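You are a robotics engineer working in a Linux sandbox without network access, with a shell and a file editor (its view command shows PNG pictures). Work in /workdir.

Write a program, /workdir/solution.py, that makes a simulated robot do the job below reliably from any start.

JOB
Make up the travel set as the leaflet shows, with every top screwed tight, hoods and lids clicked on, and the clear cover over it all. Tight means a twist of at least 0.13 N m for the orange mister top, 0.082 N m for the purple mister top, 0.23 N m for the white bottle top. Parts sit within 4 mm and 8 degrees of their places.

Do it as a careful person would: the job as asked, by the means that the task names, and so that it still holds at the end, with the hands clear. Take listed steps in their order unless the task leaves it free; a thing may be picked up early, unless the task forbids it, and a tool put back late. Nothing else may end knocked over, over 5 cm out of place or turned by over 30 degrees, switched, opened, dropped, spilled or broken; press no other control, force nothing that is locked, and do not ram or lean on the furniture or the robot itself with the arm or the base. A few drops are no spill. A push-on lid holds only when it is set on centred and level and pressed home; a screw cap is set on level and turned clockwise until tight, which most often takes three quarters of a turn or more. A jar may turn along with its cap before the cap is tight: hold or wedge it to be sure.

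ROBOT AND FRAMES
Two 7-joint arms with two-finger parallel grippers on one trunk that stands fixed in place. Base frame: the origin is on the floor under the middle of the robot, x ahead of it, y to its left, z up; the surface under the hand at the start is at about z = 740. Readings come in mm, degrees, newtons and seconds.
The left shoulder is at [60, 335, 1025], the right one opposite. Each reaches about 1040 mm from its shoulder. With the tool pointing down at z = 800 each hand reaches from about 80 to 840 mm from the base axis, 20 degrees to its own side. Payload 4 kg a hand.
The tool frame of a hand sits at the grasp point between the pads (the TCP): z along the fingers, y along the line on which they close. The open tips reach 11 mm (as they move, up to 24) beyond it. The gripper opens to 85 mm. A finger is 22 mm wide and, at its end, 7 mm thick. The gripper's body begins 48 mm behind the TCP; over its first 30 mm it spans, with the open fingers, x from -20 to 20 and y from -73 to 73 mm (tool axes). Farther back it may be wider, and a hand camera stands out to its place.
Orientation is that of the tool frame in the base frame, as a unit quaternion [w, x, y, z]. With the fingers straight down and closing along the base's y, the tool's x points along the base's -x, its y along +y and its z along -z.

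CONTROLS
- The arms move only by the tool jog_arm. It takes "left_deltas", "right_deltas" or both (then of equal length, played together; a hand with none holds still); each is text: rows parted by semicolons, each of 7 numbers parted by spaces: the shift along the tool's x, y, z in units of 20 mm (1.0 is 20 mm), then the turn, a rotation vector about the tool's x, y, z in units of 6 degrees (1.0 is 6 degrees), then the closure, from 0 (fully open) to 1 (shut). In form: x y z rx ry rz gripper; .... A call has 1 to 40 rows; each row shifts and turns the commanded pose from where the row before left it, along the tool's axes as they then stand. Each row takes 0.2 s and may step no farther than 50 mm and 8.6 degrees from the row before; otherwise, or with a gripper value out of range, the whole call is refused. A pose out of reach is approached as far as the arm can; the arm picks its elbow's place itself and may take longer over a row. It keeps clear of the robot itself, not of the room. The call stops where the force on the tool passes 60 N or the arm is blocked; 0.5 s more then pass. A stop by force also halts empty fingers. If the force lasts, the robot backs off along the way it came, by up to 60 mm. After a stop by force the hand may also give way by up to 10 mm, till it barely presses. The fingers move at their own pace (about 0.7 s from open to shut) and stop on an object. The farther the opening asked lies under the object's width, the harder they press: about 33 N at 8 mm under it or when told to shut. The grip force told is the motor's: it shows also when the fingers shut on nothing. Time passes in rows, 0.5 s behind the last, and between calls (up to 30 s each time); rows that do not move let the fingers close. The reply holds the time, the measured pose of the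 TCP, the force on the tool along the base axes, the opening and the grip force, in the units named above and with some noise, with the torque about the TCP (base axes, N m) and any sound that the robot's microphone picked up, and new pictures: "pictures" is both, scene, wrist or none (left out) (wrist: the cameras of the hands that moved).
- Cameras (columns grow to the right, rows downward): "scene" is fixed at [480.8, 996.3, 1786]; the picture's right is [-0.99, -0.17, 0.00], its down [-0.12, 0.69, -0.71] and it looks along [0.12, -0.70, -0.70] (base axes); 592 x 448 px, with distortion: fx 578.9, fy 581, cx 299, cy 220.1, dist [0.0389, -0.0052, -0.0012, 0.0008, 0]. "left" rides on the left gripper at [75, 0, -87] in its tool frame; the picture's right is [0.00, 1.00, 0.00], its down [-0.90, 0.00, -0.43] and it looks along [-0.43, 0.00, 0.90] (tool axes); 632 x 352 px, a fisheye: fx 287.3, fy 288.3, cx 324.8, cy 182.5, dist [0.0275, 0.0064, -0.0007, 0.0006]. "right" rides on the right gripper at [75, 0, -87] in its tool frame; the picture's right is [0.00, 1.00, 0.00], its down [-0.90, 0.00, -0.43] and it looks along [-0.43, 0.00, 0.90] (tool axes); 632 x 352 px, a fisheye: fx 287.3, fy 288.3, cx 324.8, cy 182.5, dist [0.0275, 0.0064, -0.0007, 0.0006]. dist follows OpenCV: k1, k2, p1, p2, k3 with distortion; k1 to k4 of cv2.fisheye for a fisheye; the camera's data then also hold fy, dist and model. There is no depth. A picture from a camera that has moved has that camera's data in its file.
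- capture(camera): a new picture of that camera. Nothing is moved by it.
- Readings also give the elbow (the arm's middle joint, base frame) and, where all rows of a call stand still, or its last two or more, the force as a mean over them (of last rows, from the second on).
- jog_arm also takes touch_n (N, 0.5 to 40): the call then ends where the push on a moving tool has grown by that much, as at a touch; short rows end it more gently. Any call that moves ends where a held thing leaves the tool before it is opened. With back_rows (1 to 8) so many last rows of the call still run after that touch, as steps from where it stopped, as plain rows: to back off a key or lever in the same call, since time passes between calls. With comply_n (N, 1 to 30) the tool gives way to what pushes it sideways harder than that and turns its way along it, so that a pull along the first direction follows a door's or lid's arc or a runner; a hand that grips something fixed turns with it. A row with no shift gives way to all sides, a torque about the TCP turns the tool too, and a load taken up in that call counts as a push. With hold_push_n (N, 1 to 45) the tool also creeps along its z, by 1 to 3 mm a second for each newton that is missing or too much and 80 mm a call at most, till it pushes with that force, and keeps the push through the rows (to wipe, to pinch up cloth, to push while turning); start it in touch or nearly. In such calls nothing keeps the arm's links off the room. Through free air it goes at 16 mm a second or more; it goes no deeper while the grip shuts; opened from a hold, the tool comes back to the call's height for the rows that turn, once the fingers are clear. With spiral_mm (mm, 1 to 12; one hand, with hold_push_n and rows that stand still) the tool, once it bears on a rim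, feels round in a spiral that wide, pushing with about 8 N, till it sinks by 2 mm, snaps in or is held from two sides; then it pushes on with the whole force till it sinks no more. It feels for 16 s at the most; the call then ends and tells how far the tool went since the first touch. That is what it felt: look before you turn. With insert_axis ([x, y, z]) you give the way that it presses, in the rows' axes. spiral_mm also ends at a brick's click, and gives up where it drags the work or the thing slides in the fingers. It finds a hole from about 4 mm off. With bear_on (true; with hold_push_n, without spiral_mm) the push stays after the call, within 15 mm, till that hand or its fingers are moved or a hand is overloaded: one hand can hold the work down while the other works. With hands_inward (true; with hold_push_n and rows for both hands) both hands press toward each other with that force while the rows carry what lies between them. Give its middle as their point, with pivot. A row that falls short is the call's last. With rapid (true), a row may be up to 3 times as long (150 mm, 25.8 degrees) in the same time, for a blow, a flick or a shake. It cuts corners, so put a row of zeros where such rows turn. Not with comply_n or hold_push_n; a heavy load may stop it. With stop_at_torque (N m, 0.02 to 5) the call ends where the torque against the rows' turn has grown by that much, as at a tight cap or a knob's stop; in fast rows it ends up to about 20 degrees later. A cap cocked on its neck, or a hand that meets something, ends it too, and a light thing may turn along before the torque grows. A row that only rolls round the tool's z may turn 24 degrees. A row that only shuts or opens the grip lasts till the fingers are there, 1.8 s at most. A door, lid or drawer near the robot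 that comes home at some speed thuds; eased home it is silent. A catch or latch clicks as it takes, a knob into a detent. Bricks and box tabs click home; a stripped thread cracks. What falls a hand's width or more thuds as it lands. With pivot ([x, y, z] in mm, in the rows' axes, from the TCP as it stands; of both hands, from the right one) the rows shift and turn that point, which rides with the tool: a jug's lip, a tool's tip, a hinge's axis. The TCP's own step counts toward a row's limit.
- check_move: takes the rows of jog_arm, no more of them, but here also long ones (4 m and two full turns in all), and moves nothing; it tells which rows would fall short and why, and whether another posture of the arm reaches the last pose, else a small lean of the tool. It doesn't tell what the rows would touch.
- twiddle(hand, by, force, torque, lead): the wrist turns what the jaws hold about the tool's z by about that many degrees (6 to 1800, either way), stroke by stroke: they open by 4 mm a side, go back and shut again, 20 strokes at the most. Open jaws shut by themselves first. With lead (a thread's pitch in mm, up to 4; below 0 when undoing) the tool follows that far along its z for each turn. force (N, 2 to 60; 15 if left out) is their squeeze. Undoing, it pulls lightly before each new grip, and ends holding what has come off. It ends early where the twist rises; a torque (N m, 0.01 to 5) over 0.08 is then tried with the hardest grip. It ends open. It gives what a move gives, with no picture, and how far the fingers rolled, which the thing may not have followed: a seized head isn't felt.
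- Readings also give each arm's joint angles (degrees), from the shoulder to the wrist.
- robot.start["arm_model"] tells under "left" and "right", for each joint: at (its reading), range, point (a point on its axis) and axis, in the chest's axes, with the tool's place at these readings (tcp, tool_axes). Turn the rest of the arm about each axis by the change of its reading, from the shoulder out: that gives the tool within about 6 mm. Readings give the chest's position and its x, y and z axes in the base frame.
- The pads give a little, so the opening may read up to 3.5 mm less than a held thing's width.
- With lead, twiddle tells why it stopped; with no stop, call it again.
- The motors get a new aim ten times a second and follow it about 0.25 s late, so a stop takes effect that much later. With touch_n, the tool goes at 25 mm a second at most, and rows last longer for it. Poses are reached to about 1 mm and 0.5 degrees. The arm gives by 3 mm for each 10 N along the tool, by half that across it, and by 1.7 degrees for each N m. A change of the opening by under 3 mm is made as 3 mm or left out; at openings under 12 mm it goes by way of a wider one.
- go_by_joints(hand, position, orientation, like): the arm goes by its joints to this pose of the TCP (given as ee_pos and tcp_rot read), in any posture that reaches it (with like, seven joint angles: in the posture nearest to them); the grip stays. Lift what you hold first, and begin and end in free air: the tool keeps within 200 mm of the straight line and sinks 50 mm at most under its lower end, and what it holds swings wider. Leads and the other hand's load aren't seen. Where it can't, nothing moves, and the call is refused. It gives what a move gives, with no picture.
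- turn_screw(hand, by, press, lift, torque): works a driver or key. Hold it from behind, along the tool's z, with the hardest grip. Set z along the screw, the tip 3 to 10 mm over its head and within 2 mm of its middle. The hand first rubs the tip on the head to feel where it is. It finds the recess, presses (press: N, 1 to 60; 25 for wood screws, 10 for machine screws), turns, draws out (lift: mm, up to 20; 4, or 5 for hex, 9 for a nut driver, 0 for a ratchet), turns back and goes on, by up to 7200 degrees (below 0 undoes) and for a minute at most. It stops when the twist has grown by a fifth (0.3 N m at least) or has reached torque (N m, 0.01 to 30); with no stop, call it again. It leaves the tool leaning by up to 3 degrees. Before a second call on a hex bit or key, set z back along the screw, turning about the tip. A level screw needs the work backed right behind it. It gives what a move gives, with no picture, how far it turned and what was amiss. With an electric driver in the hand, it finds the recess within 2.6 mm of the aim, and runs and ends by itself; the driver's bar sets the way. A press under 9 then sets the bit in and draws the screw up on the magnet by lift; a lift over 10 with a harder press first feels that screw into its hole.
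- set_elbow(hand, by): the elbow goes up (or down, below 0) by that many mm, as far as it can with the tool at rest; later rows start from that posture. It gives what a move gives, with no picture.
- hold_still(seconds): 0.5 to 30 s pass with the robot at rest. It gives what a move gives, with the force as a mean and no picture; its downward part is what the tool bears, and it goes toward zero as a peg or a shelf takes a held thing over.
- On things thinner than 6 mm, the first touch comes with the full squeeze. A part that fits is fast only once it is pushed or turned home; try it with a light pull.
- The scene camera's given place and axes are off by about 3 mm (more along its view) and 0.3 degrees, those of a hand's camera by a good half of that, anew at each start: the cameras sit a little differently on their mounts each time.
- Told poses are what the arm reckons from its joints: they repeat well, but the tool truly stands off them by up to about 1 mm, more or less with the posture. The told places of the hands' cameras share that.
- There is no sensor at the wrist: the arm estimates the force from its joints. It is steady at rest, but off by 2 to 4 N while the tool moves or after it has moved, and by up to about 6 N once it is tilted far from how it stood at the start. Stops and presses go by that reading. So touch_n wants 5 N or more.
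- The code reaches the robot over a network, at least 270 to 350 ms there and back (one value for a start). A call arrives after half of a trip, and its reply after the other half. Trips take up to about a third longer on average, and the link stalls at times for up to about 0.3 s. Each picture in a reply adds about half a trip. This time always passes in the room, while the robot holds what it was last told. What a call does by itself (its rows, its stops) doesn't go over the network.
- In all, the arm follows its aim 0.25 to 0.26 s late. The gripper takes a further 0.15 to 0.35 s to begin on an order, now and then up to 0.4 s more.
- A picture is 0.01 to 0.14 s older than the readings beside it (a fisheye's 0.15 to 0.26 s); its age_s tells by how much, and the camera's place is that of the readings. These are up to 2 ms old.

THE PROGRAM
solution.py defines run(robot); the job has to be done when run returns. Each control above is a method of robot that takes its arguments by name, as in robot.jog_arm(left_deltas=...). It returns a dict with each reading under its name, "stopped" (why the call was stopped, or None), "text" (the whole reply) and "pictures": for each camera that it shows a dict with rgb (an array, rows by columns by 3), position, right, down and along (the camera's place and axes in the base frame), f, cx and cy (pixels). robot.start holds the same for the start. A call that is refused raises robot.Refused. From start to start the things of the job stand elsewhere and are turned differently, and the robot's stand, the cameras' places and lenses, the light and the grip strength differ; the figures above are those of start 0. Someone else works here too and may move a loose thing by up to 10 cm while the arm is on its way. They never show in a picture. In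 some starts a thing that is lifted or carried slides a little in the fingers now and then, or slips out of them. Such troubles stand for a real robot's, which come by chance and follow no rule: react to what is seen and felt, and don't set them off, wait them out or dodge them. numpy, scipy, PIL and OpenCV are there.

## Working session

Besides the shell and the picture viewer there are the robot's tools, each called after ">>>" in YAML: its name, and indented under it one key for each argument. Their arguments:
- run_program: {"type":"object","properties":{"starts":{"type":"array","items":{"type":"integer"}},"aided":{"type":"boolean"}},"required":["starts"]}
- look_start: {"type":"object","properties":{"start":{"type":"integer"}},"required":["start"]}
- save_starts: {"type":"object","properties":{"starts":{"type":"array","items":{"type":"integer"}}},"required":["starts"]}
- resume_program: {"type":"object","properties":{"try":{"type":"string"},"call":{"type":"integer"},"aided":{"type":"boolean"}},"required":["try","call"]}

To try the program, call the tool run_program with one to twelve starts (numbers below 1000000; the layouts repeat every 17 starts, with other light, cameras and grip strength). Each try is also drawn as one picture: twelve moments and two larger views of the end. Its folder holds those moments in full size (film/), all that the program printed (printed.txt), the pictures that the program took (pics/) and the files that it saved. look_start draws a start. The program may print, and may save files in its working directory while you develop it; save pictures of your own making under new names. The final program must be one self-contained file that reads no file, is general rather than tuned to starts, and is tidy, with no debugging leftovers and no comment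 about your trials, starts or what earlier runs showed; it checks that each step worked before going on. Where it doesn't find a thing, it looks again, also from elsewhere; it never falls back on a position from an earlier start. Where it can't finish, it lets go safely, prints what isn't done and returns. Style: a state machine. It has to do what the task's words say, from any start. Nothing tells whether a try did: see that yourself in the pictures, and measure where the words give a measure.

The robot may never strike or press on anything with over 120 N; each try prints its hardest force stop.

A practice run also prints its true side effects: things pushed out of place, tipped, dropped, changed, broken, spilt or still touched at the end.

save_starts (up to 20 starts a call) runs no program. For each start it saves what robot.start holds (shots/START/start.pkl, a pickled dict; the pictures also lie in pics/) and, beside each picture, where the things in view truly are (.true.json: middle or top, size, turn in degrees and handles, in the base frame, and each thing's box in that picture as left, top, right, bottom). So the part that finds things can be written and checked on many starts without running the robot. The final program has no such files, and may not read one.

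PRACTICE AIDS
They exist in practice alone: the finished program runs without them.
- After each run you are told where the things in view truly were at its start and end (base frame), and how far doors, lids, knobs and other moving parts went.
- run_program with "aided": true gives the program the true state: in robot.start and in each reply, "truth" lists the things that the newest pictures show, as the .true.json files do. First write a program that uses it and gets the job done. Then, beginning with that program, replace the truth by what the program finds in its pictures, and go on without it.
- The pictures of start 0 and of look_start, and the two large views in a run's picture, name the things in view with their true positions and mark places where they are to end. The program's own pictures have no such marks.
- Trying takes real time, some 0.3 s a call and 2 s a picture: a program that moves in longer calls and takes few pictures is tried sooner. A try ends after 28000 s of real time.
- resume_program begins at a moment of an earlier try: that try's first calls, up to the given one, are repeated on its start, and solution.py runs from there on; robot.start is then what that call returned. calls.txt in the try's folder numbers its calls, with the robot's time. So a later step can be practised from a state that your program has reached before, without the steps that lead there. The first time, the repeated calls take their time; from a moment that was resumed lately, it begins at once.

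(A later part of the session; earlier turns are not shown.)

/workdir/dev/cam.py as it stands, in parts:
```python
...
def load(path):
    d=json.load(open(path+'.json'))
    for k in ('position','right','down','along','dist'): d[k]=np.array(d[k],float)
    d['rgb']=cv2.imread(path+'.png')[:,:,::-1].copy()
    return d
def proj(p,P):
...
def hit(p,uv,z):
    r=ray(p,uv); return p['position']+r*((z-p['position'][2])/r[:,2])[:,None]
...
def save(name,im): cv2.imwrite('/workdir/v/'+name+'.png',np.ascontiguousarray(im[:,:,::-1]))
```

```bash
cd /workdir; cat $(ls -d runs/* | tail -1)/printed.txt | cut -c1-330
```

```text
move left [ 480  350 1050] -> [ 480.4  350.  1049.9] rot err 0.11 None [0.3, -0.3, -0.2] [-27.7, 19.3, -34.8, 86.2, 11.1, 78.1, 172.1] t 2.7
move right [ 532.1 -133.7  909.1] -> [ 532.  -134.2  909.5] rot err 0.30 None [1.9, -0.7, -0.2] [-16.7, 34.6, -56.6, 111.6, 60.4, 35.2, 128.3] t 4.6
still 6.0 [532.0, -134.4, 909.3] F [2.2, -0.7, -0.4] M [0.08, 0.37, 0.34] open 85.1 0.0 None []
still 7.5 [532.0, -134.4, 909.2] F [2.2, -0.7, -0.4] M [0.09, 0.38, 0.33] open 85.1 0.1 None []
still 9.0 [532.0, -134.4, 909.2] F [2.2, -0.7, -0.3] M [0.08, 0.38, 0.33] open 85.1 0.1 None []
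grip 70 10.5 [532.0, -134.4, 909.2] F [2.3, -0.8, -0.4] M [0.07, 0.4, 0.33] open 70.3 0.0 None []
grip 50 11.9 [532.0, -134.4, 909.2] F [2.2, -0.7, -0.4] M [0.08, 0.37, 0.33] open 50.5 0.1 None []
grip 30 13.4 [532.0, -134.4, 909.2] F [2.2, -0.8, -0.4] M [0.09, 0.38, 0.34] open 30.4 0.0 None []
grip 15 14.9 [532.0, -134.4, 909.2] F [2.2, -0.7, -0.4] M [0.07, 0.38, 0.33] open 15.2 0.1 None []
grip 0 16.4 [532.0, -134.4, 909.2] F [2.2, -0.7, -0.4] M [0.08, 0.38, 0.33] open 0.0 24.5 None []
grip 48 18.1 [532.0, -134.4, 909.3] F [2.3, -0.8, -0.3] M [0.09, 0.39, 0.34] open 47.9 0.0 None []
move right [ 532.1 -133.7  859.1] -> [ 532.1 -132.3  858.6] rot err 0.36 None [0.7, 0.9, -0.6] [-10.5, 37.6, -47.0, 115.2, 72.1, 27.3, 116.7] t 19.4
move right [ 532.1 -133.7  805.1] -> [ 531.9 -134.1  805.4] rot err 0.14 None [2.2, 1.0, 0.1] [-3.8, 41.9, -37.2, 117.8, 90.9, 22.3, 98.2] t 21.6
move right [ 532.1 -133.7  805.1] -> [ 533.1 -134.2  804.4] rot err 0.14 None [1.6, 2.4, -0.2] [-3.8, 42.1, -37.1, 117.6, 91.0, 22.3, 98.1] t 22.6
grip 30 24.8 [533.0, -134.3, 804.5] F [1.3, 2.0, -0.1] M [-0.19, 0.11, 0.18] open 34.3 19.0 None []
   truth yellow squeeze bottle [536.0, -133.0, 783.0] yaw -111.0 tilt 0 [740.0, 826.0]
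move right [ 532.1 -133.7  855.1] -> [ 531.2 -133.9  855.4] rot err 0.14 None [1.1, 0.6, -1.8] [-9.0, 37.1, -44.8, 115.6, 72.2, 26.4, 116.2] t 26.9
   truth yellow squeeze bottle [535.0, -133.0, 834.0] yaw -111.0 tilt 0 [791.0, 877.0]
move right [753.6 -30.6 855.1] -> [753.3 -29.6 855.7] rot err 0.45 None [-1.1, 0.1, -1.7] [3.4, 63.7, -51.5, 60.6, 59.4, 51.7, 149.7] t 29.3
   truth yellow squeeze bottle [757.0, -28.0, 834.0] yaw -111.0 tilt 0 [791.0, 877.0]
move right [753.6 -30.6 841.1] -> [753.1 -31.  841.8] rot err 0.23 None [0.0, -0.7, 0.2] [3.8, 64.5, -50.5, 60.9, 60.1, 50.8, 149.0] t 30.4
   truth travel case [733.0, 34.0, 755.0] yaw -96.0 tilt 0 [740.0, 770.0]
   truth yellow squeeze bottle [757.0, -30.0, 820.0] yaw -111.0 tilt 0 [777.0, 864.0]
   truth case cover [734.0, 432.0, 806.0] yaw -3.0 tilt 0 [740.0, 872.0]
move right [753.6 -30.6 804.1] -> [754.7 -30.7 812.3] rot err 0.23 stopped in row 13 (right hand): the force on the tool changed by as much as was asked; the commanded pose now lies on the row's line, as far along as the tool got [1.6, -1.2, 1.5] [4.2, 66.5, -48.7, 61.7, 61.3, 47.9, 147.7] t 34.5
touch 34.5 [754.7, -30.7, 812.3] F [1.6, -1.2, 1.5] M [0.19, 0.23, 0.34] open 34.3 19.2 stopped in row 13 (right hand): the force on the tool changed by as much as was asked; the commanded pose now lies on the row's line, as far along as the tool got ["stopped in row 13 (right hand): the force on the tool changed by as much as w
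still 35.9 [754.7, -30.7, 812.3] F [1.5, -1.1, 0.8] M [0.2, 0.23, 0.35] open 34.3 19.5 None []
still 37.4 [754.7, -30.7, 812.3] F [1.5, -1.1, 0.7] M [0.19, 0.22, 0.34] open 34.3 19.1 None []
still 38.8 [754.7, -30.7, 812.3] F [1.5, -1.0, 0.7] M [0.19, 0.23, 0.34] open 34.3 19.2 None []
   truth travel case [733.0, 34.0, 755.0] yaw -96.0 tilt 0 [740.0, 770.0]
   truth yellow squeeze bottle [758.0, -29.0, 791.0] yaw -111.0 tilt 0 [748.0, 834.0]
   truth case cover [734.0, 432.0, 806.0] yaw -3.0 tilt 0 [740.0, 872.0]
spiral 56.8 [750.5, -28.0, 811.7] F [1.6, -2.5, 5.2] M [-0.05, -0.31, 0.14] open 34.3 19.3 None ['the right tool went since the first touch: [-4.0, 2.5, -0.8]']
   truth travel case [730.0, 34.0, 755.0] yaw -97.0 tilt 0 [740.0, 770.0]
   truth yellow squeeze bottle [754.0, -27.0, 791.0] yaw -111.0 tilt 1 [748.0, 834.0]
   truth case cover [734.0, 432.0, 806.0] yaw -3.0 tilt 0 [740.0, 872.0]
time_s: 56.8
left_ee_pos: [480.3, 349.1, 1050.1]
left_tcp_rot: [-0.001, 0.0, 1.0, 0.0]
left_wrist_force: [0.2, 1.3, -1.3]
left_mean force: [0.18, 1.35, -1.13]
left_moment: [-0.46, -0.04, -0.13]
left_opening: 85.1
left_grip_force: 0.1
left_joint angles: [-27.6, 19.3, -34.8, 86.1, 11.1, 78.1, 172.0]
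left_elbow: [177.0, 399.1, 1423.0]
right_ee_pos: [750.5, -28.0, 811.7]
right_tcp_rot: [0.217, -0.199, 0.955, 0.041]
right_wrist_force: [1.6, -2.5, 5.2]
right_mean force: [1.47, -0.5, 7.5]
right_moment: [-0.05, -0.31, 0.14]
right_opening: 34.3
right_grip_force: 19.3
right_joint angles: [5.0, 65.4, -46.4, 63.4, 60.8, 46.1, 145.7]
right_elbow: [440.0, -304.1, 1204.0]
right joints allow a turn about the tool's z of: [360.0, -30.0]
the right tool went since the first touch: [-4.0, 2.5, -0.8]
chest position: [0.1, -0.0, 1024.9]
chest axes: [[1.0, 0.0, 0.0001], [0.0, 1.0, 0.0001], [-0.0001, -0.0001, 1.0]]
grip 46 59.3 [750.4, -28.1, 811.7] F [0.9, 0.0, -1.6] M [0.01, -0.13, 0.18] open 45.9 0.1 None []
   truth travel case [730.0, 34.0, 755.0] yaw -97.0 tilt 0 [740.0, 770.0]
   truth yellow squeeze bottle [754.0, -28.0, 791.0] yaw -111.0 tilt 0 [748.0, 834.0]
   truth case cover [734.0, 432.0, 806.0] yaw -3.0 tilt 0 [740.0, 872.0]
move right [753.6 -30.6 879.1] -> [750.7 -28.8 872.7] rot err 0.82 None [1.1, 0.3, -0.3] [4.4, 62.2, -50.4, 58.5, 55.5, 54.0, 152.3] t 61.1
   truth travel case [730.0, 34.0, 755.0] yaw -97.0 tilt 0 [740.0, 770.0]
   truth yellow squeeze bottle [754.0, -28.0, 791.0] yaw -111.0 tilt 0 [748.0, 834.0]
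   truth case cover [734.0, 432.0, 806.0] yaw -3.0 tilt 0 [740.0, 872.0]
```

```bash
cd /workdir; cat > dev/base.py <<'E'
import math, pickle
import numpy as np
import cv2
from scipy.spatial.transform import Rotation as Rot
np.set_printoptions(suppress=True, precision=2, linewidth=200)
DOWN = np.diag([-1.0, 1.0, -1.0])
def rz(d): return Rot.from_euler('z', d, degrees=True).as_matrix()
def ry(d): return Rot.from_euler('y', d, degrees=True).as_matrix()
def rx(d): return Rot.from_euler('x', d, degrees=True).as_matrix()
def qmat(q): return Rot.from_quat([q[1], q[2], q[3], q[0]]).as_matrix()
def matq(R):
    q = Rot.from_matrix(R).as_quat(); return [q[3], q[0], q[1], q[2]]
def tool(az, tilt): return rz(az) @ ry(-tilt) @ DOWN
def clos(w): return min(1.0, max(0.0, 1 - w / 85.0))
def azim(R): return np.degrees(np.arctan2(-R[0, 1], R[1, 1]))

class Bot:
    def __init__(s, robot):
        s.robot = robot; s.r = robot.start; s.verbose = True
        s.g = {h: clos(s.r[h + '_opening'] - (6 if s.r[h + '_grip_force'] > 5 else 0)) for h in ('left', 'right')}
        s.c = {h: s.pose(h) for h in s.g}
    def pose(s, h):
        return np.array(s.r[h + '_ee_pos'], float), qmat(s.r[h + '_tcp_rot'])
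    def sync(s, h): s.c[h] = s.pose(h)
    def rows(s, h, way, step=40, astep=8):
        p, R = s.c[h]; out = []
        for p1, R1, g in way:
            p1 = np.array(p1, float)
            rv = Rot.from_matrix(R.T @ R1).as_rotvec(degrees=True)
            n = max(1, math.ceil(max(np.linalg.norm(p1 - p) / step, np.linalg.norm(rv) / astep) - 1e-6))
            d = (p1 - p) / n
            for i in range(n):
                out.append(list(R.T @ d / 20) + list(rv / n / 6) + [g])
                R = R @ Rot.from_rotvec(rv / n, degrees=True).as_matrix()
            p = p1
        return out
    def jog(s, h, rows, **k):
        for i in range(0, len(rows), 40):
            t = '; '.join(' '.join('%.5f' % x for x in r) for r in rows[i:i + 40])
            s.r = s.robot.jog_arm(**{h + '_deltas': t}, **k)
            p, R = s.c[h]
            for r in rows[i:i + 40]:
                p = p + R @ np.array(r[:3]) * 20; R = R @ Rot.from_rotvec(np.array(r[3:6]) * 6, degrees=True).as_matrix()
            s.c[h] = p, R
            s.g[h] = rows[min(i + 39, len(rows) - 1)][6]
            if s.r['stopped']: s.sync(h); break
        return s.r
    def move(s, h, p, R=None, g=None, step=40, astep=8, **k):
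        R = s.c[h][1] if R is None else R
        g = s.g[h] if g is None else g
        r = s.jog(h, s.rows(h, [(p, R, g)], step, astep), **k)
        q, Q = s.pose(h)
        if s.verbose: print('move', h[0], np.round(p, 1), 'err', q - p, 'rot', Rot.from_matrix(Q @ R.T).as_rotvec(degrees=True), 'F', r[h + '_wrist_force'], 'J', np.round(r[h + '_joint angles']).astype(int), 't', r['time_s'], (r['stopped'] or '')[:70])
        return r
    def shot(s, cam, name=None):
        r = s.robot.capture(camera=cam)
        s.r = dict(s.r, truth=r.get('truth', []))
        pic = r['pictures'][cam]
        if name:
            pickle.dump((pic, {k: v for k, v in s.r.items() if k != 'pictures'}), open(name + '.pkl', 'wb'))
        return pic
    def cam_at(s, h, c, R, **k):
        return s.move(h, np.array(c, float) - R @ np.array([75, 0, -87.0]), R, **k)

def show(b, h, tag=''):
    r = b.r
    print(tag, r['time_s'], r[h + '_ee_pos'], 'az %.1f' % azim(b.pose(h)[1]), 'F', r[h + '_wrist_force'], 'M', r[h + '_moment'], 'open', r[h + '_opening'], r[h + '_grip_force'],
          [l[:150] for l in r['text'].split('\n') if not l.startswith(('left_', 'right_', 'chest', 'time_s', 'left joints', 'right joints'))] or '')
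def truth(b, *names):
    print('      truth', '; '.join('%s %s yaw %d tilt %d %s' % (t['name'][:14], [int(v) for v in t['centre']], t['yaw'], t['tilt'], [int(v) for v in t['foot_top_z']]) for t in b.r.get('truth', []) if any(n in t['name'] and 'cover' not in t['name'].replace(n, '') for n in names)))
def where(b, name, near=None):
    c = [np.array(t['centre']) for t in b.r['truth'] if name in t['name']]
    return min(c, key=lambda v: np.linalg.norm(v[:2] - near[:2]) if near is not None else 0)
def grip(b, h, w):
    b.jog(h, [[0, 0, 0, 0, 0, 0, clos(w)]]); show(b, h, 'grip %.0f' % w)
def still(b, h, n=3, **k):
    return b.jog(h, [[0, 0, 0, 0, 0, 0, b.g[h]]] * n, **k)
E
cat > dev/e4.py <<'E'
def run(robot):
    b = Bot(robot); h = 'right'
    b.move('left', [480, 350, 1050], DOWN)
    R = tool(0, 0)
    b.move(h, [532, -99, 900], R, g=clos(50))
    for i in range(6): b.move(h, [532 + .3 * i, -99, 900])
    for i in range(4): b.move(h, [532, -99 + .5 * i, 900])
    for i in range(4): b.move(h, [532, -99, 900 - 3 * i])
    b.move(h, [532, -99, 810], step=15)
    grip(b, h, 30)
    b.move(h, [532, -99, 850], step=20)
    b.move(h, [698, -34.5, 850])
    b.move(h, [698, -34.5, 843])
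    b.shot(h, 'a2'); truth(b, 'yellow', 'case')
    b.move(h, [698, -34.5, 810], step=3, touch_n=6); show(b, h, 'touch'); truth(b, 'yellow', 'case')
    if b.pose(h)[0][2] > 830:
        still(b, h, 10, hold_push_n=10, spiral_mm=3); show(b, h, 'spiral'); truth(b, 'yellow', 'case')
    grip(b, h, 48)
    b.move(h, [698, -34.5, 900]); b.sync(h)
    b.move(h, [520, -250, 900], tool(0, 0))
    b.shot(h, 'a3'); truth(b, 'white')
E
cat dev/base.py dev/e4.py > solution.py
```

```text
(no output)
```

>>> run_program:
  starts: [9]
  aided: true

```text
start 9: the program ran to its end; ended at 35 s after 27 calls; force stops 0; side effects: none; picture: runs/006_start9/film.png
truly, at the start (base frame, mm): travel case middle [668.0, 26.0, 755.0], turned -91.0 degrees; mister bottle middle [646.0, -170.0, 785.0], turned -99.0 degrees; mister bottle middle [616.0, -245.0, 785.0], turned -86.0 degrees; green squeeze bottle middle [558.0, 48.0, 783.0], turned -82.0 degrees; yellow squeeze bottle middle [532.0, -99.0, 783.0], turned -85.0 degrees; pink squeeze bottle middle [559.0, -31.0, 783.0], turned -91.0 degrees; cream pot middle [550.0, 185.0, 755.0], turned -72.0 degrees; cream pot middle [539.0, 109.0, 755.0], turned -99.0 degrees; travel funnel middle [565.0, 286.0, 767.0], turned -87.0 degrees; dropper middle [764.0, -387.0, 788.0], turned -80.0 degrees; cream spatula middle [756.0, -337.0, 785.0], turned -80.0 degrees; case cover middle [777.0, 405.0, 806.0], turned 8.0 degrees; orange mister top middle [745.0, -273.0, 803.0], turned -80.0 degrees; orange mister hood middle [661.0, -281.0, 752.0], turned -84.0 degrees; purple mister top middle [735.0, -219.0, 803.0], turned -80.0 degrees; purple mister hood middle [645.0, -357.0, 752.0], turned -89.0 degrees
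truly, at the end (base frame, mm): travel case middle [668.0, 26.0, 755.0], turned -91.0 degrees; mister bottle middle [646.0, -170.0, 785.0], turned -99.0 degrees; mister bottle middle [616.0, -245.0, 785.0], turned -86.0 degrees; green squeeze bottle middle [558.0, 48.0, 783.0], turned -82.0 degrees; yellow squeeze bottle middle [697.0, -35.0, 791.0], turned -85.0 degrees; pink squeeze bottle middle [559.0, -31.0, 783.0], turned -91.0 degrees; cream pot middle [550.0, 185.0, 755.0], turned -72.0 degrees; cream pot middle [539.0, 109.0, 755.0], turned -99.0 degrees; travel funnel middle [565.0, 286.0, 767.0], turned -87.0 degrees; dropper middle [764.0, -387.0, 788.0], turned -80.0 degrees; cream spatula middle [756.0, -337.0, 785.0], turned -80.0 degrees; case cover middle [777.0, 405.0, 806.0], turned 8.0 degrees; orange mister top middle [745.0, -273.0, 803.0], turned -80.0 degrees; orange mister hood middle [661.0, -281.0, 752.0], turned -84.0 degrees; purple mister top middle [735.0, -219.0, 803.0], turned -80.0 degrees; purple mister hood middle [645.0, -357.0, 752.0], turned -89.0 degrees
.5 900. ] err [ 0.2 -0.7 -0.3] rot [0. 0. 0.] F [-1.6, -0.2, 0.3] J [  1  45 -46  81  33  68 129] t 11.1 
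move r [532. -98. 900.] err [ 0.5 -0.1  0. ] rot [0.   0.   0.11] F [-0.7, -0.7, -0.3] J [  1  45 -46  81  33  68 129] t 12.1 
move r [532.  -97.5 900. ] err [ 0.5 -0.7  0. ] rot [0. 0. 0.] F [-0.6, -0.7, -0.5] J [  1  45 -46  81  33  68 129] t 13.1 
move r [532 -99 900] err [ 0.2 -0.2 -0.2] rot [0. 0. 0.] F [-0.1, -0.8, -0.1] J [  1  45 -46  81  33  68 129] t 14.0 
move r [532 -99 897] err [ 0.1 -0.2 -0.4] rot [0.   0.   0.11] F [0.9, -0.9, 1.4] J [  1  45 -46  82  34  67 128] t 15.0 
move r [532 -99 894] err [ 0.1 -0.1 -0.7] rot [0.   0.   0.11] F [-0.8, 0.0, 0.8] J [  1  45 -46  82  34  67 128] t 16.0 
move r [532 -99 891] err [0.2 0.  0. ] rot [0.   0.   0.11] F [-1.2, -0.6, 0.8] J [  1  46 -46  82  34  66 128] t 16.9 
move r [532 -99 810] err [-0.9 -0.4 -0.6] rot [-0.11  0.    0.11] F [-1.4, 0.3, -2.1] J [  3  52 -42  87  39  56 124] t 18.9 
grip 30 20.5 [531.3, -99.6, 809.9] az 0.1 F [-0.8, 0.0, -1.7] M [0.04, -0.11, 0.14] open 35.5 28.4 
move r [532 -99 850] err [-0.6 -0.2 -0.1] rot [0. 0. 0.] F [-1.1, -0.2, -1.5] J [  2  48 -44  85  36  61 126] t 21.7 
move r [698.  -34.5 850. ] err [ 0.   0.  -0.7] rot [-0.11  0.11  0.11] F [-1.7, 0.1, -2.3] J [ 18  71 -39  25  37  89 146] t 23.6 
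move r [698.  -34.5 843. ] err [ 0.3 -0.2 -0.4] rot [0. 0. 0.] F [-0.6, 0.4, -2.7] J [ 18  72 -39  26  37  88 146] t 24.6 
      truth travel case [668, 26, 755] yaw -91 tilt 0 [740, 770]; yellow squeeze [698, -34, 816] yaw -85 tilt 0 [773, 859]
move r [698.  -34.5 810. ] err [ 0.5 -0.5  8. ] rot [0. 0. 0.] F [-1.8, -1.0, 0.3] J [ 17  73 -39  29  37  84 145] t 27.9 stopped in row 11 (right hand): the force on the tool changed by as mu
touch 27.9 [698.5, -35.0, 818.0] az -0.0 F [-1.8, -1.0, 0.3] M [0.28, -0.43, 0.16] open 35.5 27.7 ["stopped in row 11 (right hand): the force on the tool changed by as much as was asked; the commanded pose now lies on the row's line, as far along as "]
      truth travel case [668, 26, 755] yaw -91 tilt 0 [740, 770]; yellow squeeze [698, -35, 791] yaw -85 tilt 0 [748, 834]
grip 48 29.5 [697.9, -34.6, 817.8] az -0.0 F [-1.1, -1.1, -0.6] M [0.3, -0.33, 0.09] open 47.6 0.2 
move r [698.  -34.5 900. ] err [-1.5  1.2  0.6] rot [0.   0.   0.11] F [0.2, 1.2, -0.6] J [ 20  70 -38  17  36  96 149] t 31.1 
move r [ 520 -250  900] err [ 0.5  0.5 -0.7] rot [-0.11  0.    0.  ] F [0.0, -0.3, -0.9] J [-19  39 -48  94  32  62 142] t 34.3 
      truth
```

```bash
cd /workdir; d=$(ls -d runs/* | tail -1); head -22 $d/printed.txt | cut -c1-330; tail -1 $d/calls.txt
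```

```text
move l [ 480  350 1050] err [-0.5  0.3  0.1] rot [-0.23  0.    0.  ] F [-0.1, 0.7, 0.1] J [-22  18 -25  86   7  78 176] t 1.3 
move r [532 -99 900] err [-0.4  0.1 -0.8] rot [-0.11  0.    0.  ] F [-0.1, 1.6, 0.7] J [  1  45 -46  81  33  68 129] t 3.2 
move r [532. -99. 900.] err [-0.4 -0.3 -0.4] rot [0. 0. 0.] F [-0.1, 1.6, 0.7] J [  1  45 -46  82  33  68 129] t 4.2 
move r [532.3 -99.  900. ] err [-0.7 -0.3 -0.4] rot [0. 0. 0.] F [0.0, 1.4, 0.9] J [  1  45 -46  82  33  68 129] t 5.2 
move r [532.6 -99.  900. ] err [ 0.3 -0.5 -0.1] rot [0. 0. 0.] F [-1.0, 0.1, 0.2] J [  1  45 -46  81  33  68 129] t 6.2 
move r [532.9 -99.  900. ] err [-0.2 -0.5 -0.2] rot [0. 0. 0.] F [-0.9, 0.1, 0.1] J [  1  45 -46  81  33  68 129] t 7.1 
move r [533.2 -99.  900. ] err [-0.4 -0.5 -0.1] rot [0. 0. 0.] F [-1.0, -0.1, 0.3] J [  1  45 -46  81  33  68 129] t 8.1 
move r [533.5 -99.  900. ] err [ 0.1  0.  -0.2] rot [0.   0.   0.11] F [-1.3, -0.2, -0.4] J [  1  45 -46  81  33  68 129] t 9.1 
move r [532. -99. 900.] err [ 0.1 -0.1 -0.3] rot [0.   0.   0.11] F [-1.4, 0.0, 0.2] J [  1  45 -46  81  33  68 129] t 10.1 
move r [532.  -98.5 900. ] err [ 0.2 -0.7 -0.3] rot [0. 0. 0.] F [-1.6, -0.2, 0.3] J [  1  45 -46  81  33  68 129] t 11.1 
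move r [532. -98. 900.] err [ 0.5 -0.1  0. ] rot [0.   0.   0.11] F [-0.7, -0.7, -0.3] J [  1  45 -46  81  33  68 129] t 12.1 
move r [532.  -97.5 900. ] err [ 0.5 -0.7  0. ] rot [0. 0. 0.] F [-0.6, -0.7, -0.5] J [  1  45 -46  81  33  68 129] t 13.1 
move r [532 -99 900] err [ 0.2 -0.2 -0.2] rot [0. 0. 0.] F [-0.1, -0.8, -0.1] J [  1  45 -46  81  33  68 129] t 14.0 
move r [532 -99 897] err [ 0.1 -0.2 -0.4] rot [0.   0.   0.11] F [0.9, -0.9, 1.4] J [  1  45 -46  82  34  67 128] t 15.0 
move r [532 -99 894] err [ 0.1 -0.1 -0.7] rot [0.   0.   0.11] F [-0.8, 0.0, 0.8] J [  1  45 -46  82  34  67 128] t 16.0 
move r [532 -99 891] err [0.2 0.  0. ] rot [0.   0.   0.11] F [-1.2, -0.6, 0.8] J [  1  46 -46  82  34  66 128] t 16.9 
move r [532 -99 810] err [-0.9 -0.4 -0.6] rot [-0.11  0.    0.11] F [-1.4, 0.3, -2.1] J [  3  52 -42  87  39  56 124] t 18.9 
grip 30 20.5 [531.3, -99.6, 809.9] az 0.1 F [-0.8, 0.0, -1.7] M [0.04, -0.11, 0.14] open 35.5 28.4 
move r [532 -99 850] err [-0.6 -0.2 -0.1] rot [0. 0. 0.] F [-1.1, -0.2, -1.5] J [  2  48 -44  85  36  61 126] t 21.7 
move r [698.  -34.5 850. ] err [ 0.   0.  -0.7] rot [-0.11  0.11  0.11] F [-1.7, 0.1, -2.3] J [ 18  71 -39  25  37  89 146] t 23.6 
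move r [698.  -34.5 843. ] err [ 0.3 -0.2 -0.4] rot [0. 0. 0.] F [-0.6, 0.4, -2.7] J [ 18  72 -39  26  37  88 146] t 24.6 
      truth travel case [668, 26, 755] yaw -91 tilt 0 [740, 770]; yellow squeeze [698, -34, 816] yaw -85 tilt 0 [773, 859]
27 34.6 s capture
```

```bash
cd /workdir; ls runs/006_start9/pics; python3 - <<'E'
import sys; sys.path.insert(0,'/workdir/dev')
from cam import *
p,r=pickle.load(open('/workdir/runs/006_start9/a3.pkl','rb'))
for t in r['truth']: print(t)
save('a',cv2.resize(p['rgb'],None,fx=2,fy=2,interpolation=cv2.INTER_CUBIC))
E
```

```text
000_left.json
000_left.png
000_right.json
000_right.png
000_scene.json
000_scene.png
026_right.json
026_right.png
032_right.json
032_right.png
{'name': 'travel case', 'centre': [668.0, 26.0, 755.0], 'size': [312.0, 136.0, 30.0], 'yaw': -91.0, 'tilt': 0, 'foot_top_z': [740.0, 770.0]}
{'name': 'mister bottle', 'centre': [646.0, -170.0, 785.0], 'size': [33.0, 33.0, 90.0], 'yaw': -99.0, 'tilt': 0, 'foot_top_z': [740.0, 830.0]}
{'name': 'mister bottle', 'centre': [616.0, -245.0, 785.0], 'size': [33.0, 33.0, 90.0], 'yaw': -86.0, 'tilt': 0, 'foot_top_z': [740.0, 830.0]}
{'name': 'green squeeze bottle', 'centre': [558.0, 48.0, 783.0], 'size': [36.0, 36.0, 86.0], 'yaw': -82.0, 'tilt': 0, 'foot_top_z': [740.0, 826.0]}
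{'name': 'yellow squeeze bottle', 'centre': [697.0, -35.0, 791.0], 'size': [36.0, 36.0, 86.0], 'yaw': -85.0, 'tilt': 0, 'foot_top_z': [748.0, 834.0]}
{'name': 'pink squeeze bottle', 'centre': [559.0, -31.0, 783.0], 'size': [36.0, 36.0, 86.0], 'yaw': -91.0, 'tilt': 0, 'foot_top_z': [740.0, 826.0]}
{'name': 'cream pot', 'centre': [550.0, 185.0, 755.0], 'size': [43.0, 43.0, 30.0], 'yaw': -72.0, 'tilt': 0, 'foot_top_z': [740.0, 770.0]}
{'name': 'cream pot', 'centre': [539.0, 109.0, 755.0], 'size': [43.0, 43.0, 30.0], 'yaw': -99.0, 'tilt': 0, 'foot_top_z': [740.0, 770.0]}
{'name': 'travel funnel', 'centre': [565.0, 286.0, 767.0], 'size': [46.0, 46.0, 54.0], 'yaw': -87.0, 'tilt': 0, 'foot_top_z': [740.0, 794.0]}
{'name': 'dropper', 'centre': [764.0, -387.0, 788.0], 'size': [14.0, 14.0, 85.0], 'yaw': -80.0, 'tilt': 0, 'foot_top_z': [746.0, 831.0]}
{'name': 'cream spatula', 'centre': [756.0, -337.0, 785.0], 'size': [16.0, 8.0, 78.0], 'yaw': -80.0, 'tilt': 0, 'foot_top_z': [746.0, 824.0]}
{'name': 'case cover', 'centre': [777.0, 405.0, 806.0], 'size': [310.0, 134.0, 132.0], 'yaw': 8.0, 'tilt': 0, 'foot_top_z': [740.0, 872.0]}
{'name': 'orange mister top', 'centre': [745.0, -273.0, 803.0], 'size': [24.0, 24.0, 106.0], 'yaw': -80.0, 'tilt': 0, 'foot_top_z': [750.0, 856.0]}
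{'name': 'orange mister hood', 'centre': [661.0, -281.0, 752.0], 'size': [22.0, 22.0, 24.0], 'yaw': -84.0, 'tilt': 0, 'foot_top_z': [740.0, 764.0]}
{'name': 'purple mister top', 'centre': [735.0, -219.0, 803.0], 'size': [24.0, 24.0, 106.0], 'yaw': -80.0, 'tilt': 0, 'foot_top_z': [750.0, 856.0]}
{'name': 'purple mister hood', 'centre': [645.0, -357.0, 752.0], 'size': [22.0, 22.0, 24.0], 'yaw': -89.0, 'tilt': 0, 'foot_top_z': [740.0, 764.0]}
```

View /workdir/v/a.png

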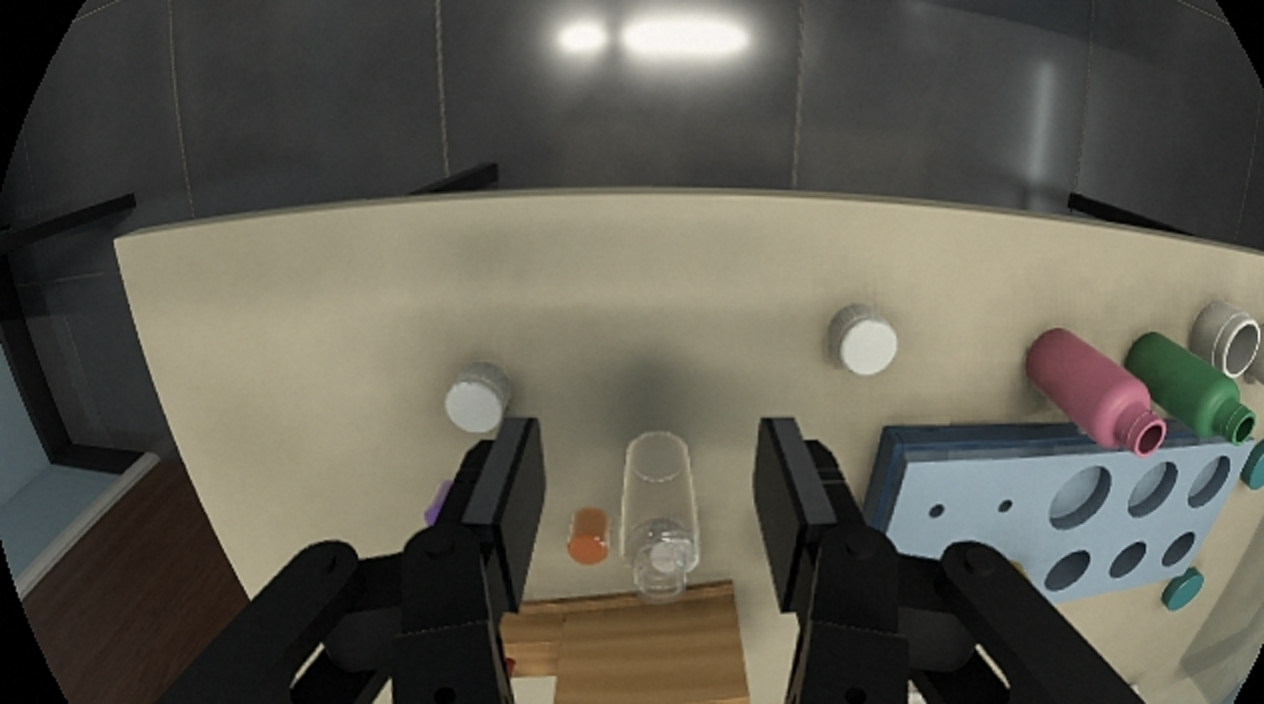

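```bash
cd /workdir; python3 - <<'E'
import sys; sys.path.insert(0,'/workdir/dev')
from cam import *
from base import *
# camera pose in tool frame as told
for i in (0,5):
    d=pickle.load(open(f'/workdir/shots/{i}/start.pkl','rb'))
    for h in ('left','right'):
        p=d['pictures'][h]; R=qmat(d[h+'_tcp_rot']); print(R.T@(p['position']-d[h+'_ee_pos']), R.T@p['along'], p['f'],p['fy'],p['cx'],p['cy'],p['dist']*100)
ims=[]
for i in range(17):
    for h in ('left','right'):
        ims.append(load(f'/workdir/shots/{i}/pics/000_{h}')['rgb'].astype(np.float32))
m=np.median(ims,0)
a=np.arctan2(.43,.903)
p=dict(d['pictures']['left']); p.update(position=np.array([75,0,-87.]),right=np.array([0,1.,0]),down=np.array([-np.cos(a),0,-np.sin(a)]),along=np.array([-np.sin(a),0,np.cos(a)]))
def view(m):
    S=6
    im=cv2.resize((255*(m/255)**.5).astype(np.uint8),None,fx=S,fy=S,interpolation=cv2.INTER_CUBIC)
    for s in (-1,1):
        C=np.array([[x,s*y,z] for x in (-11,11) for y in (42.6,49.6) for z in (11,-26.5)])
        for u in proj(p,C): cv2.circle(im,tuple(np.round((u+.5)*S-.5).astype(int)),2,(255,0,0),-1)
    return np.hstack([im[205*S:,140*S:260*S],im[205*S:,390*S:510*S]])
save('a',view(m))
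save('b',view(pickle.load(open('/workdir/runs/004_start0/h1.pkl','rb'))[0]['rgb']))
E
```

```text
[ 74.47  -0.3  -87.15] [-0.43 -0.    0.9 ] 287.3 288.3 324.8 182.5 [ 2.75  0.64 -0.07  0.06]
[ 74.6    0.27 -86.5 ] [-0.43 -0.    0.9 ] 287.3 288.3 324.8 182.5 [ 2.75  0.64 -0.07  0.06]
[ 75.2    0.85 -87.3 ] [-0.43 -0.    0.9 ] 287.3 288.3 324.8 182.5 [ 2.75  0.64 -0.07  0.06]
[ 75.73   0.1  -86.35] [-0.43  0.    0.9 ] 287.3 288.3 324.8 182.5 [ 2.75  0.64 -0.07  0.06]
```

View /workdir/v/a.png

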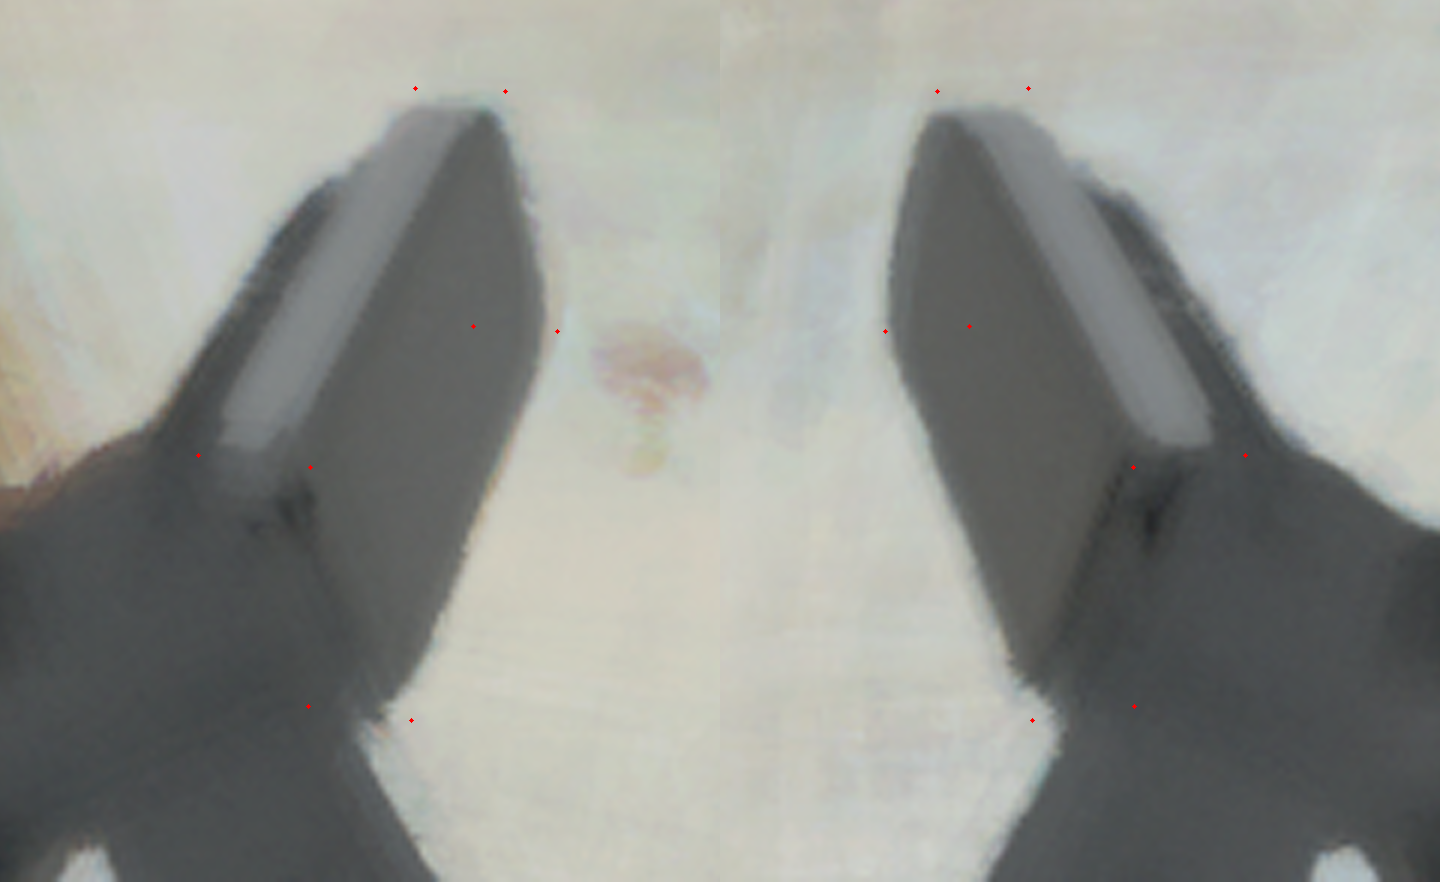

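View /workdir/v/b.png

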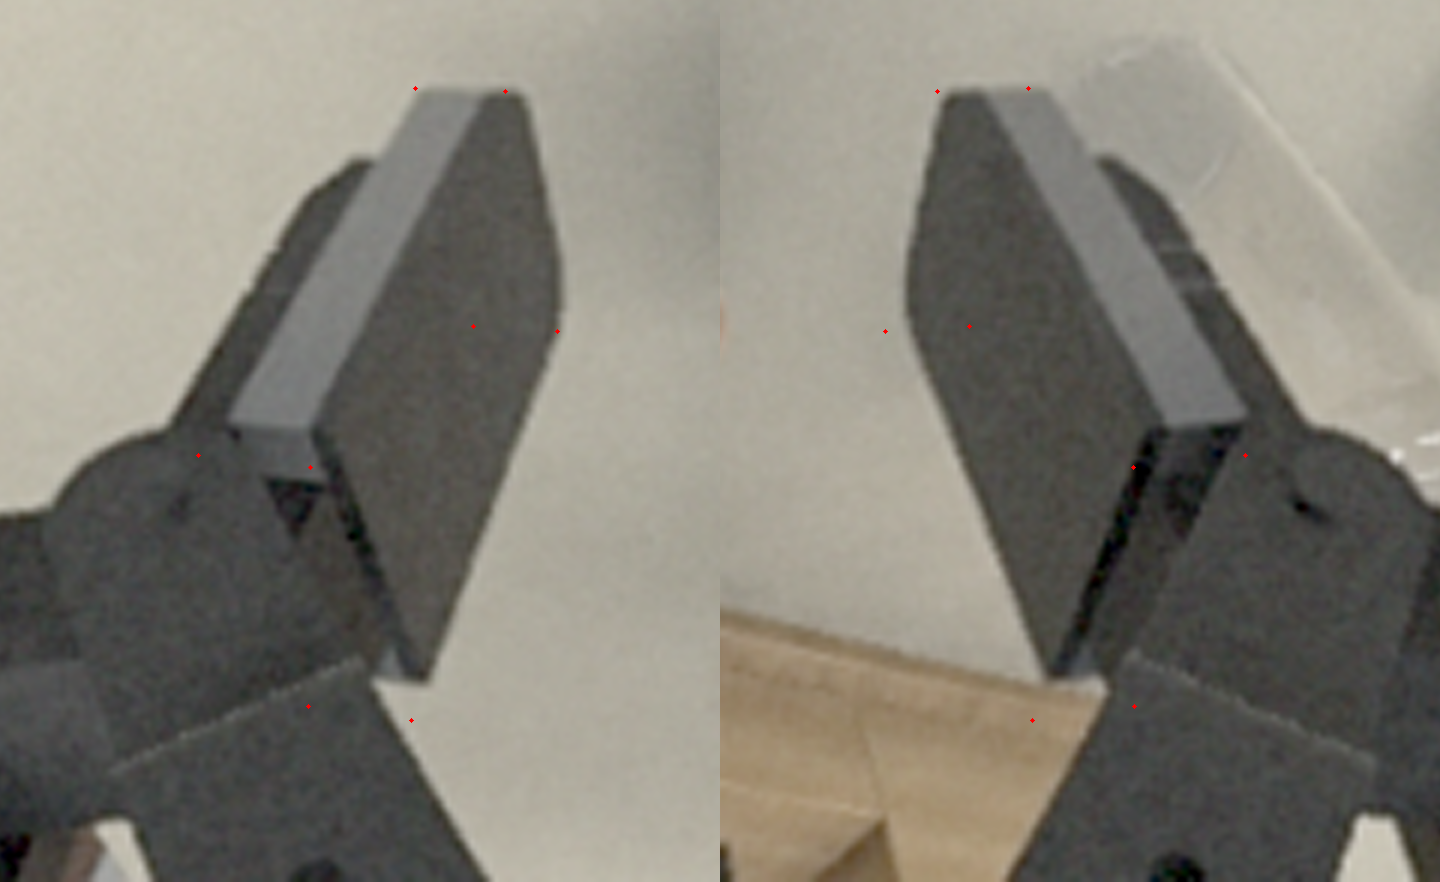

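```bash
cd /workdir; python3 - <<'E'
import sys; sys.path.insert(0,'/workdir/dev')
from cam import *
from base import *
p,r=pickle.load(open('/workdir/runs/006_start9/a3.pkl','rb'))
print(hit(p,[[867/2-.25,346/2-.25],[474/2-.25,405/2-.25]],762))
for n in ['a2','a3']:
    p,d=pickle.load(open(f'/workdir/runs/006_start9/{n}.pkl','rb'));h='right'
    R=qmat(d[h+'_tcp_rot']); print(R.T@(p['position']-d[h+'_ee_pos']), R.T@p['along']*1000,R.T@p['right']*1000)
E
cat > dev/e5.py <<'E'
def run(robot):
    b = Bot(robot); h = 'right'
    c = np.array([CX, CY, 770.0])
    b.verbose = False
    b.move(h, c + [0, 0, 100], tool(-90, 0), g=clos(45))
    b.move(h, c, step=20); grip(b, h, 22); grip(b, h, 40)
    b.move(h, c, tool(0, 0)); grip(b, h, 20)
    b.move(h, c + [0, 0, 120], step=20)
    w = np.array([697.5, -35, 0])
    b.verbose = True
    b.move(h, w + [0, 0, 885], tool(25, 0))
    b.move(h, w + [0, 0, 870]); b.shot(h, 'a0'); truth(b, 'yellow', 'case')
    b.move(h, w + [0, 0, 840], step=2, touch_n=6); show(b, h, 'touch'); b.shot(h, 'a1'); truth(b, 'yellow', 'case')
    for i in range(12):
        b.jog(h, [[0, 0, 0, 0, 0, 1.25, b.g[h]]] * 3, hold_push_n=6); show(b, h, 'turn'); truth(b, 'yellow', 'case')
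    b.shot(h, 'a2')
E
python3 - <<'E'
import sys; sys.path.insert(0,'/workdir/dev')
from cam import *
p,r=pickle.load(open('/workdir/runs/006_start9/a3.pkl','rb'))
c=hit(p,[[867/2-.25,346/2-.25]],762)[0]
s=open('/workdir/dev/e5.py').read().replace('CX','%.1f'%c[0]).replace('CY','%.1f'%c[1])
open('/workdir/solution.py','w').write(open('/workdir/dev/base.py').read()+s)
E
```

```text
[[ 542.04 -152.71  762.  ]
 [ 571.59 -329.72  762.  ]]
[ 75.8   1.  -86.7] [-430.2   -0.1  902.8] [  -0.4 1000.     0. ]
[ 75.3    0.53 -86.1 ] [-429.9     1.81  902.9 ] [  -0.1 1000.    -2. ]
```

>>> resume_program:
  try: "006_start9"
  call: 27
  aided: true

```text
start 9: the program ran to its end; ended at 76 s after 25 calls; force stops 0; side effects: kit bottle0 cap is still touched; picture: runs/007_start9/film.png
truly, at the start (base frame, mm): travel case middle [668.0, 26.0, 755.0], turned -91.0 degrees; mister bottle middle [646.0, -170.0, 785.0], turned -99.0 degrees; mister bottle middle [616.0, -245.0, 785.0], turned -86.0 degrees; green squeeze bottle middle [558.0, 48.0, 783.0], turned -82.0 degrees; yellow squeeze bottle middle [532.0, -99.0, 783.0], turned -85.0 degrees; pink squeeze bottle middle [559.0, -31.0, 783.0], turned -91.0 degrees; cream pot middle [550.0, 185.0, 755.0], turned -72.0 degrees; cream pot middle [539.0, 109.0, 755.0], turned -99.0 degrees; travel funnel middle [565.0, 286.0, 767.0], turned -87.0 degrees; dropper middle [764.0, -387.0, 788.0], turned -80.0 degrees; cream spatula middle [756.0, -337.0, 785.0], turned -80.0 degrees; case cover middle [777.0, 405.0, 806.0], turned 8.0 degrees; orange mister top middle [745.0, -273.0, 803.0], turned -80.0 degrees; orange mister hood middle [661.0, -281.0, 752.0], turned -84.0 degrees; purple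 mister top middle [735.0, -219.0, 803.0], turned -80.0 degrees; purple mister hood middle [645.0, -357.0, 752.0], turned -89.0 degrees
truly, at the end (base frame, mm): travel case middle [668.0, 26.0, 755.0], turned -91.0 degrees; mister bottle middle [646.0, -170.0, 785.0], turned -99.0 degrees; mister bottle middle [616.0, -245.0, 785.0], turned -86.0 degrees; green squeeze bottle middle [558.0, 48.0, 783.0], turned -82.0 degrees; yellow squeeze bottle middle [698.0, -35.0, 791.0], turned -139.0 degrees; pink squeeze bottle middle [559.0, -31.0, 783.0], turned -91.0 degrees; cream pot middle [550.0, 185.0, 755.0], turned -72.0 degrees; cream pot middle [539.0, 109.0, 755.0], turned -99.0 degrees; travel funnel middle [565.0, 286.0, 767.0], turned -87.0 degrees; dropper middle [764.0, -387.0, 788.0], turned -80.0 degrees; cream spatula middle [756.0, -337.0, 785.0], turned -80.0 degrees; case cover middle [777.0, 405.0, 806.0], turned 8.0 degrees; orange mister top middle [745.0, -273.0, 803.0], turned -80.0 degrees; orange mister hood middle [661.0, -281.0, 752.0], turned -84.0 degrees; purple mister top middle [735.0, -219.0, 803.0], turned -80.0 degrees; purple mister hood middle [645.0, -357.0, 752.0], turned -89.0 degrees
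squeeze [699, -33, 791] yaw -85 tilt 3 [747, 835]
turn 60.9 [697.5, -36.5, 865.4] az -20.0 F [-4.8, -1.0, 7.9] M [-0.02, -0.38, 0.11] open 26.9 35.7 
      truth travel case [668, 26, 755] yaw -91 tilt 0 [740, 770]; yellow squeeze [700, -32, 791] yaw -85 tilt 3 [747, 836]
turn 62.4 [697.4, -35.4, 866.3] az -42.6 F [-3.5, -0.1, 6.1] M [0.06, -0.36, 0.0] open 26.9 36.5 
      truth travel case [668, 26, 755] yaw -91 tilt 0 [740, 770]; yellow squeeze [701, -32, 792] yaw -91 tilt 6 [747, 837]
turn 63.7 [697.6, -35.7, 866.5] az -65.0 F [-1.6, 0.9, 6.4] M [0.04, -0.15, 0.1] open 26.9 35.5 
      truth travel case [668, 26, 755] yaw -91 tilt 0 [740, 770]; yellow squeeze [702, -33, 792] yaw -106 tilt 7 [747, 838]
turn 65.1 [697.4, -35.0, 866.6] az -87.8 F [-0.6, 1.2, 7.0] M [0.02, -0.05, 0.08] open 26.9 36.6 
      truth travel case [668, 26, 755] yaw -91 tilt 0 [740, 770]; yellow squeeze [703, -34, 792] yaw -106 tilt 9 [746, 838]
turn 66.5 [698.2, -35.8, 866.6] az -110.1 F [-0.7, 1.1, 4.5] M [0.13, -0.13, 0.05] open 26.9 36.4 
      truth travel case [668, 26, 755] yaw -91 tilt 0 [740, 770]; yellow squeeze [703, -35, 792] yaw -107 tilt 9 [747, 838]
turn 67.9 [697.9, -35.6, 866.2] az -132.8 F [-2.4, 0.1, 6.9] M [0.02, -0.21, 0.11] open 26.9 35.4 
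      truth travel case [668, 26, 755] yaw -91 tilt 0 [740, 770]; yellow squeeze [701, -36, 792] yaw -109 tilt 7 [747, 837]
turn 69.3 [698.2, -35.5, 865.9] az -155.0 F [-1.7, 0.9, 5.2] M [-0.05, -0.38, 0.13] open 26.9 36.1 
      truth travel case [668, 26, 755] yaw -91 tilt 0 [740, 770]; yellow squeeze [701, -36, 792] yaw -113 tilt 6 [747, 837]
turn 70.6 [697.7, -35.1, 865.8] az -177.4 F [-1.7, 1.2, 6.7] M [-0.16, -0.19, 0.02] open 26.9 36.7 
      truth travel case [668, 26, 755] yaw -91 tilt 0 [740, 770]; yellow squeeze [700, -37, 792] yaw -123 tilt 6 [747, 837]
turn 72.2 [697.8, -34.6, 865.4] az 159.8 F [-0.5, 1.9, 5.0] M [-0.16, -0.27, -0.02] open 26.9 36.2 
      truth travel case [668, 26, 755] yaw -91 tilt 0 [740, 770]; yellow squeeze [699, -37, 792] yaw -133 tilt 3 [747, 836]
turn 73.7 [698.0, -34.9, 865.1] az 137.5 F [0.3, 0.3, 4.2] M [0.03, -0.05, 0.01] open 26.9 35.9 
      truth travel case [668, 26, 755] yaw -91 tilt 0 [740, 770]; yellow squeeze [698, -36, 791] yaw -137 tilt 2 [747, 835]
turn 75.1 [698.2, -35.7, 864.7] az 114.7 F [-1.6, 1.7, 6.9] M [-0.19, -0.35, -0.11] open 26.9 36.2 
      truth travel case [668, 26, 755] yaw -91 tilt 0 [740, 770]; yellow squeeze [698, -35, 791] yaw -139 tilt 1 [747, 834]
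```

```bash
cd /workdir; d=$(ls -d runs/* | tail -1); head -12 $d/printed.txt | cut -c1-250; tail -40 $d/calls.txt | tr '\n' ';'
```

```text
grip 22 42.7 [542.0, -153.1, 770.8] az -90.0 F [0.1, 0.5, -1.1] M [-0.18, -0.15, 0.03] open 26.9 21.6 
grip 40 44.1 [542.0, -153.1, 770.8] az -90.0 F [0.1, 0.3, -1.0] M [-0.15, -0.16, 0.03] open 40.0 0.0 
grip 20 49.5 [541.7, -153.5, 771.0] az 0.0 F [-1.4, 0.5, -0.5] M [-0.01, -0.26, 0.05] open 26.9 36.2 
move r [697.5 -35.  885. ] err [ 0.3 -1.3  0.9] rot [ 0.16 -0.2  -0.29] F [-1.2, 0.7, 0.8] J [ 18  70 -45  21  42  94 172] t 53.9 
move r [697.5 -35.  870. ] err [ 0.3 -1.9  1. ] rot [ 0.16 -0.2  -0.29] F [-1.0, 0.2, -1.3] J [ 17  71 -45  24  42  91 170] t 55.0 
      truth travel case [668, 26, 755] yaw -91 tilt 0 [740, 770]; yellow squeeze [697, -35, 791] yaw -85 tilt 0 [748, 834]
move r [697.5 -35.  840. ] err [ 0.5 -1.  25. ] rot [ 0.3  -0.29 -0.29] F [0.1, 0.6, -0.2] J [ 17  71 -45  25  42  90 170] t 57.7 stopped in row 7 (right hand): the force on the tool changed by as muc
touch 57.7 [698.0, -36.0, 865.0] az 24.7 F [0.1, 0.6, -0.2] M [-0.1, 0.0, 0.21] open 26.9 36.0 ["stopped in row 7 (right hand): the force on the tool changed by as much as was asked; the commanded pose now lies on the row's line, as far along as t"]
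      truth travel case [668, 26, 755] yaw -91 tilt 0 [740, 770]; yellow squeeze [698, -34, 791] yaw -85 tilt 0 [748, 834]
turn 59.5 [698.1, -36.1, 865.2] az 2.4 F [-1.2, -0.2, 7.1] M [-0.01, 0.01, 0.17] open 26.9 35.6 
      truth travel case [668, 26, 755] yaw -91 tilt 0 [740, 770]; yellow squeeze [699, -33, 791] yaw -85 tilt 3 [747, 835]
turn 60.9 [697.5, -36.5, 865.4] az -20.0 F [-4.8, -1.0, 7.9] M [-0.02, -0.38, 0.11] open 26.9 35.7 
13 14.0 s jog_arm;14 15.0 s jog_arm;15 16.0 s jog_arm;16 16.9 s jog_arm;17 18.9 s jog_arm;18 20.5 s jog_arm;19 21.7 s jog_arm;20 23.6 s jog_arm;21 24.6 s jog_arm;22 24.9 s capture;23 27.9 s jog_arm;24 29.5 s jog_arm;25 31.1 s jog_arm;26 34.3 s jog_arm;27 34.6 s capture;28 38.7 s jog_arm;29 40.5 s jog_arm;30 42.7 s jog_arm;31 44.1 s jog_arm;32 47.4 s jog_arm;33 49.5 s jog_arm;34 51.6 s jog_arm;35 53.9 s jog_arm;36 55.0 s jog_arm;37 55.3 s capture;38 57.7 s jog_arm;39 58.0 s capture;40 59.5 s jog_arm;41 60.9 s jog_arm;42 62.4 s jog_arm;43 63.7 s jog_arm;44 65.1 s jog_arm;45 66.5 s jog_arm;46 67.9 s jog_arm;47 69.3 s jog_arm;48 70.6 s jog_arm;49 72.2 s jog_arm;50 73.7 s jog_arm;51 75.1 s jog_arm;52 75.4 s capture;
```

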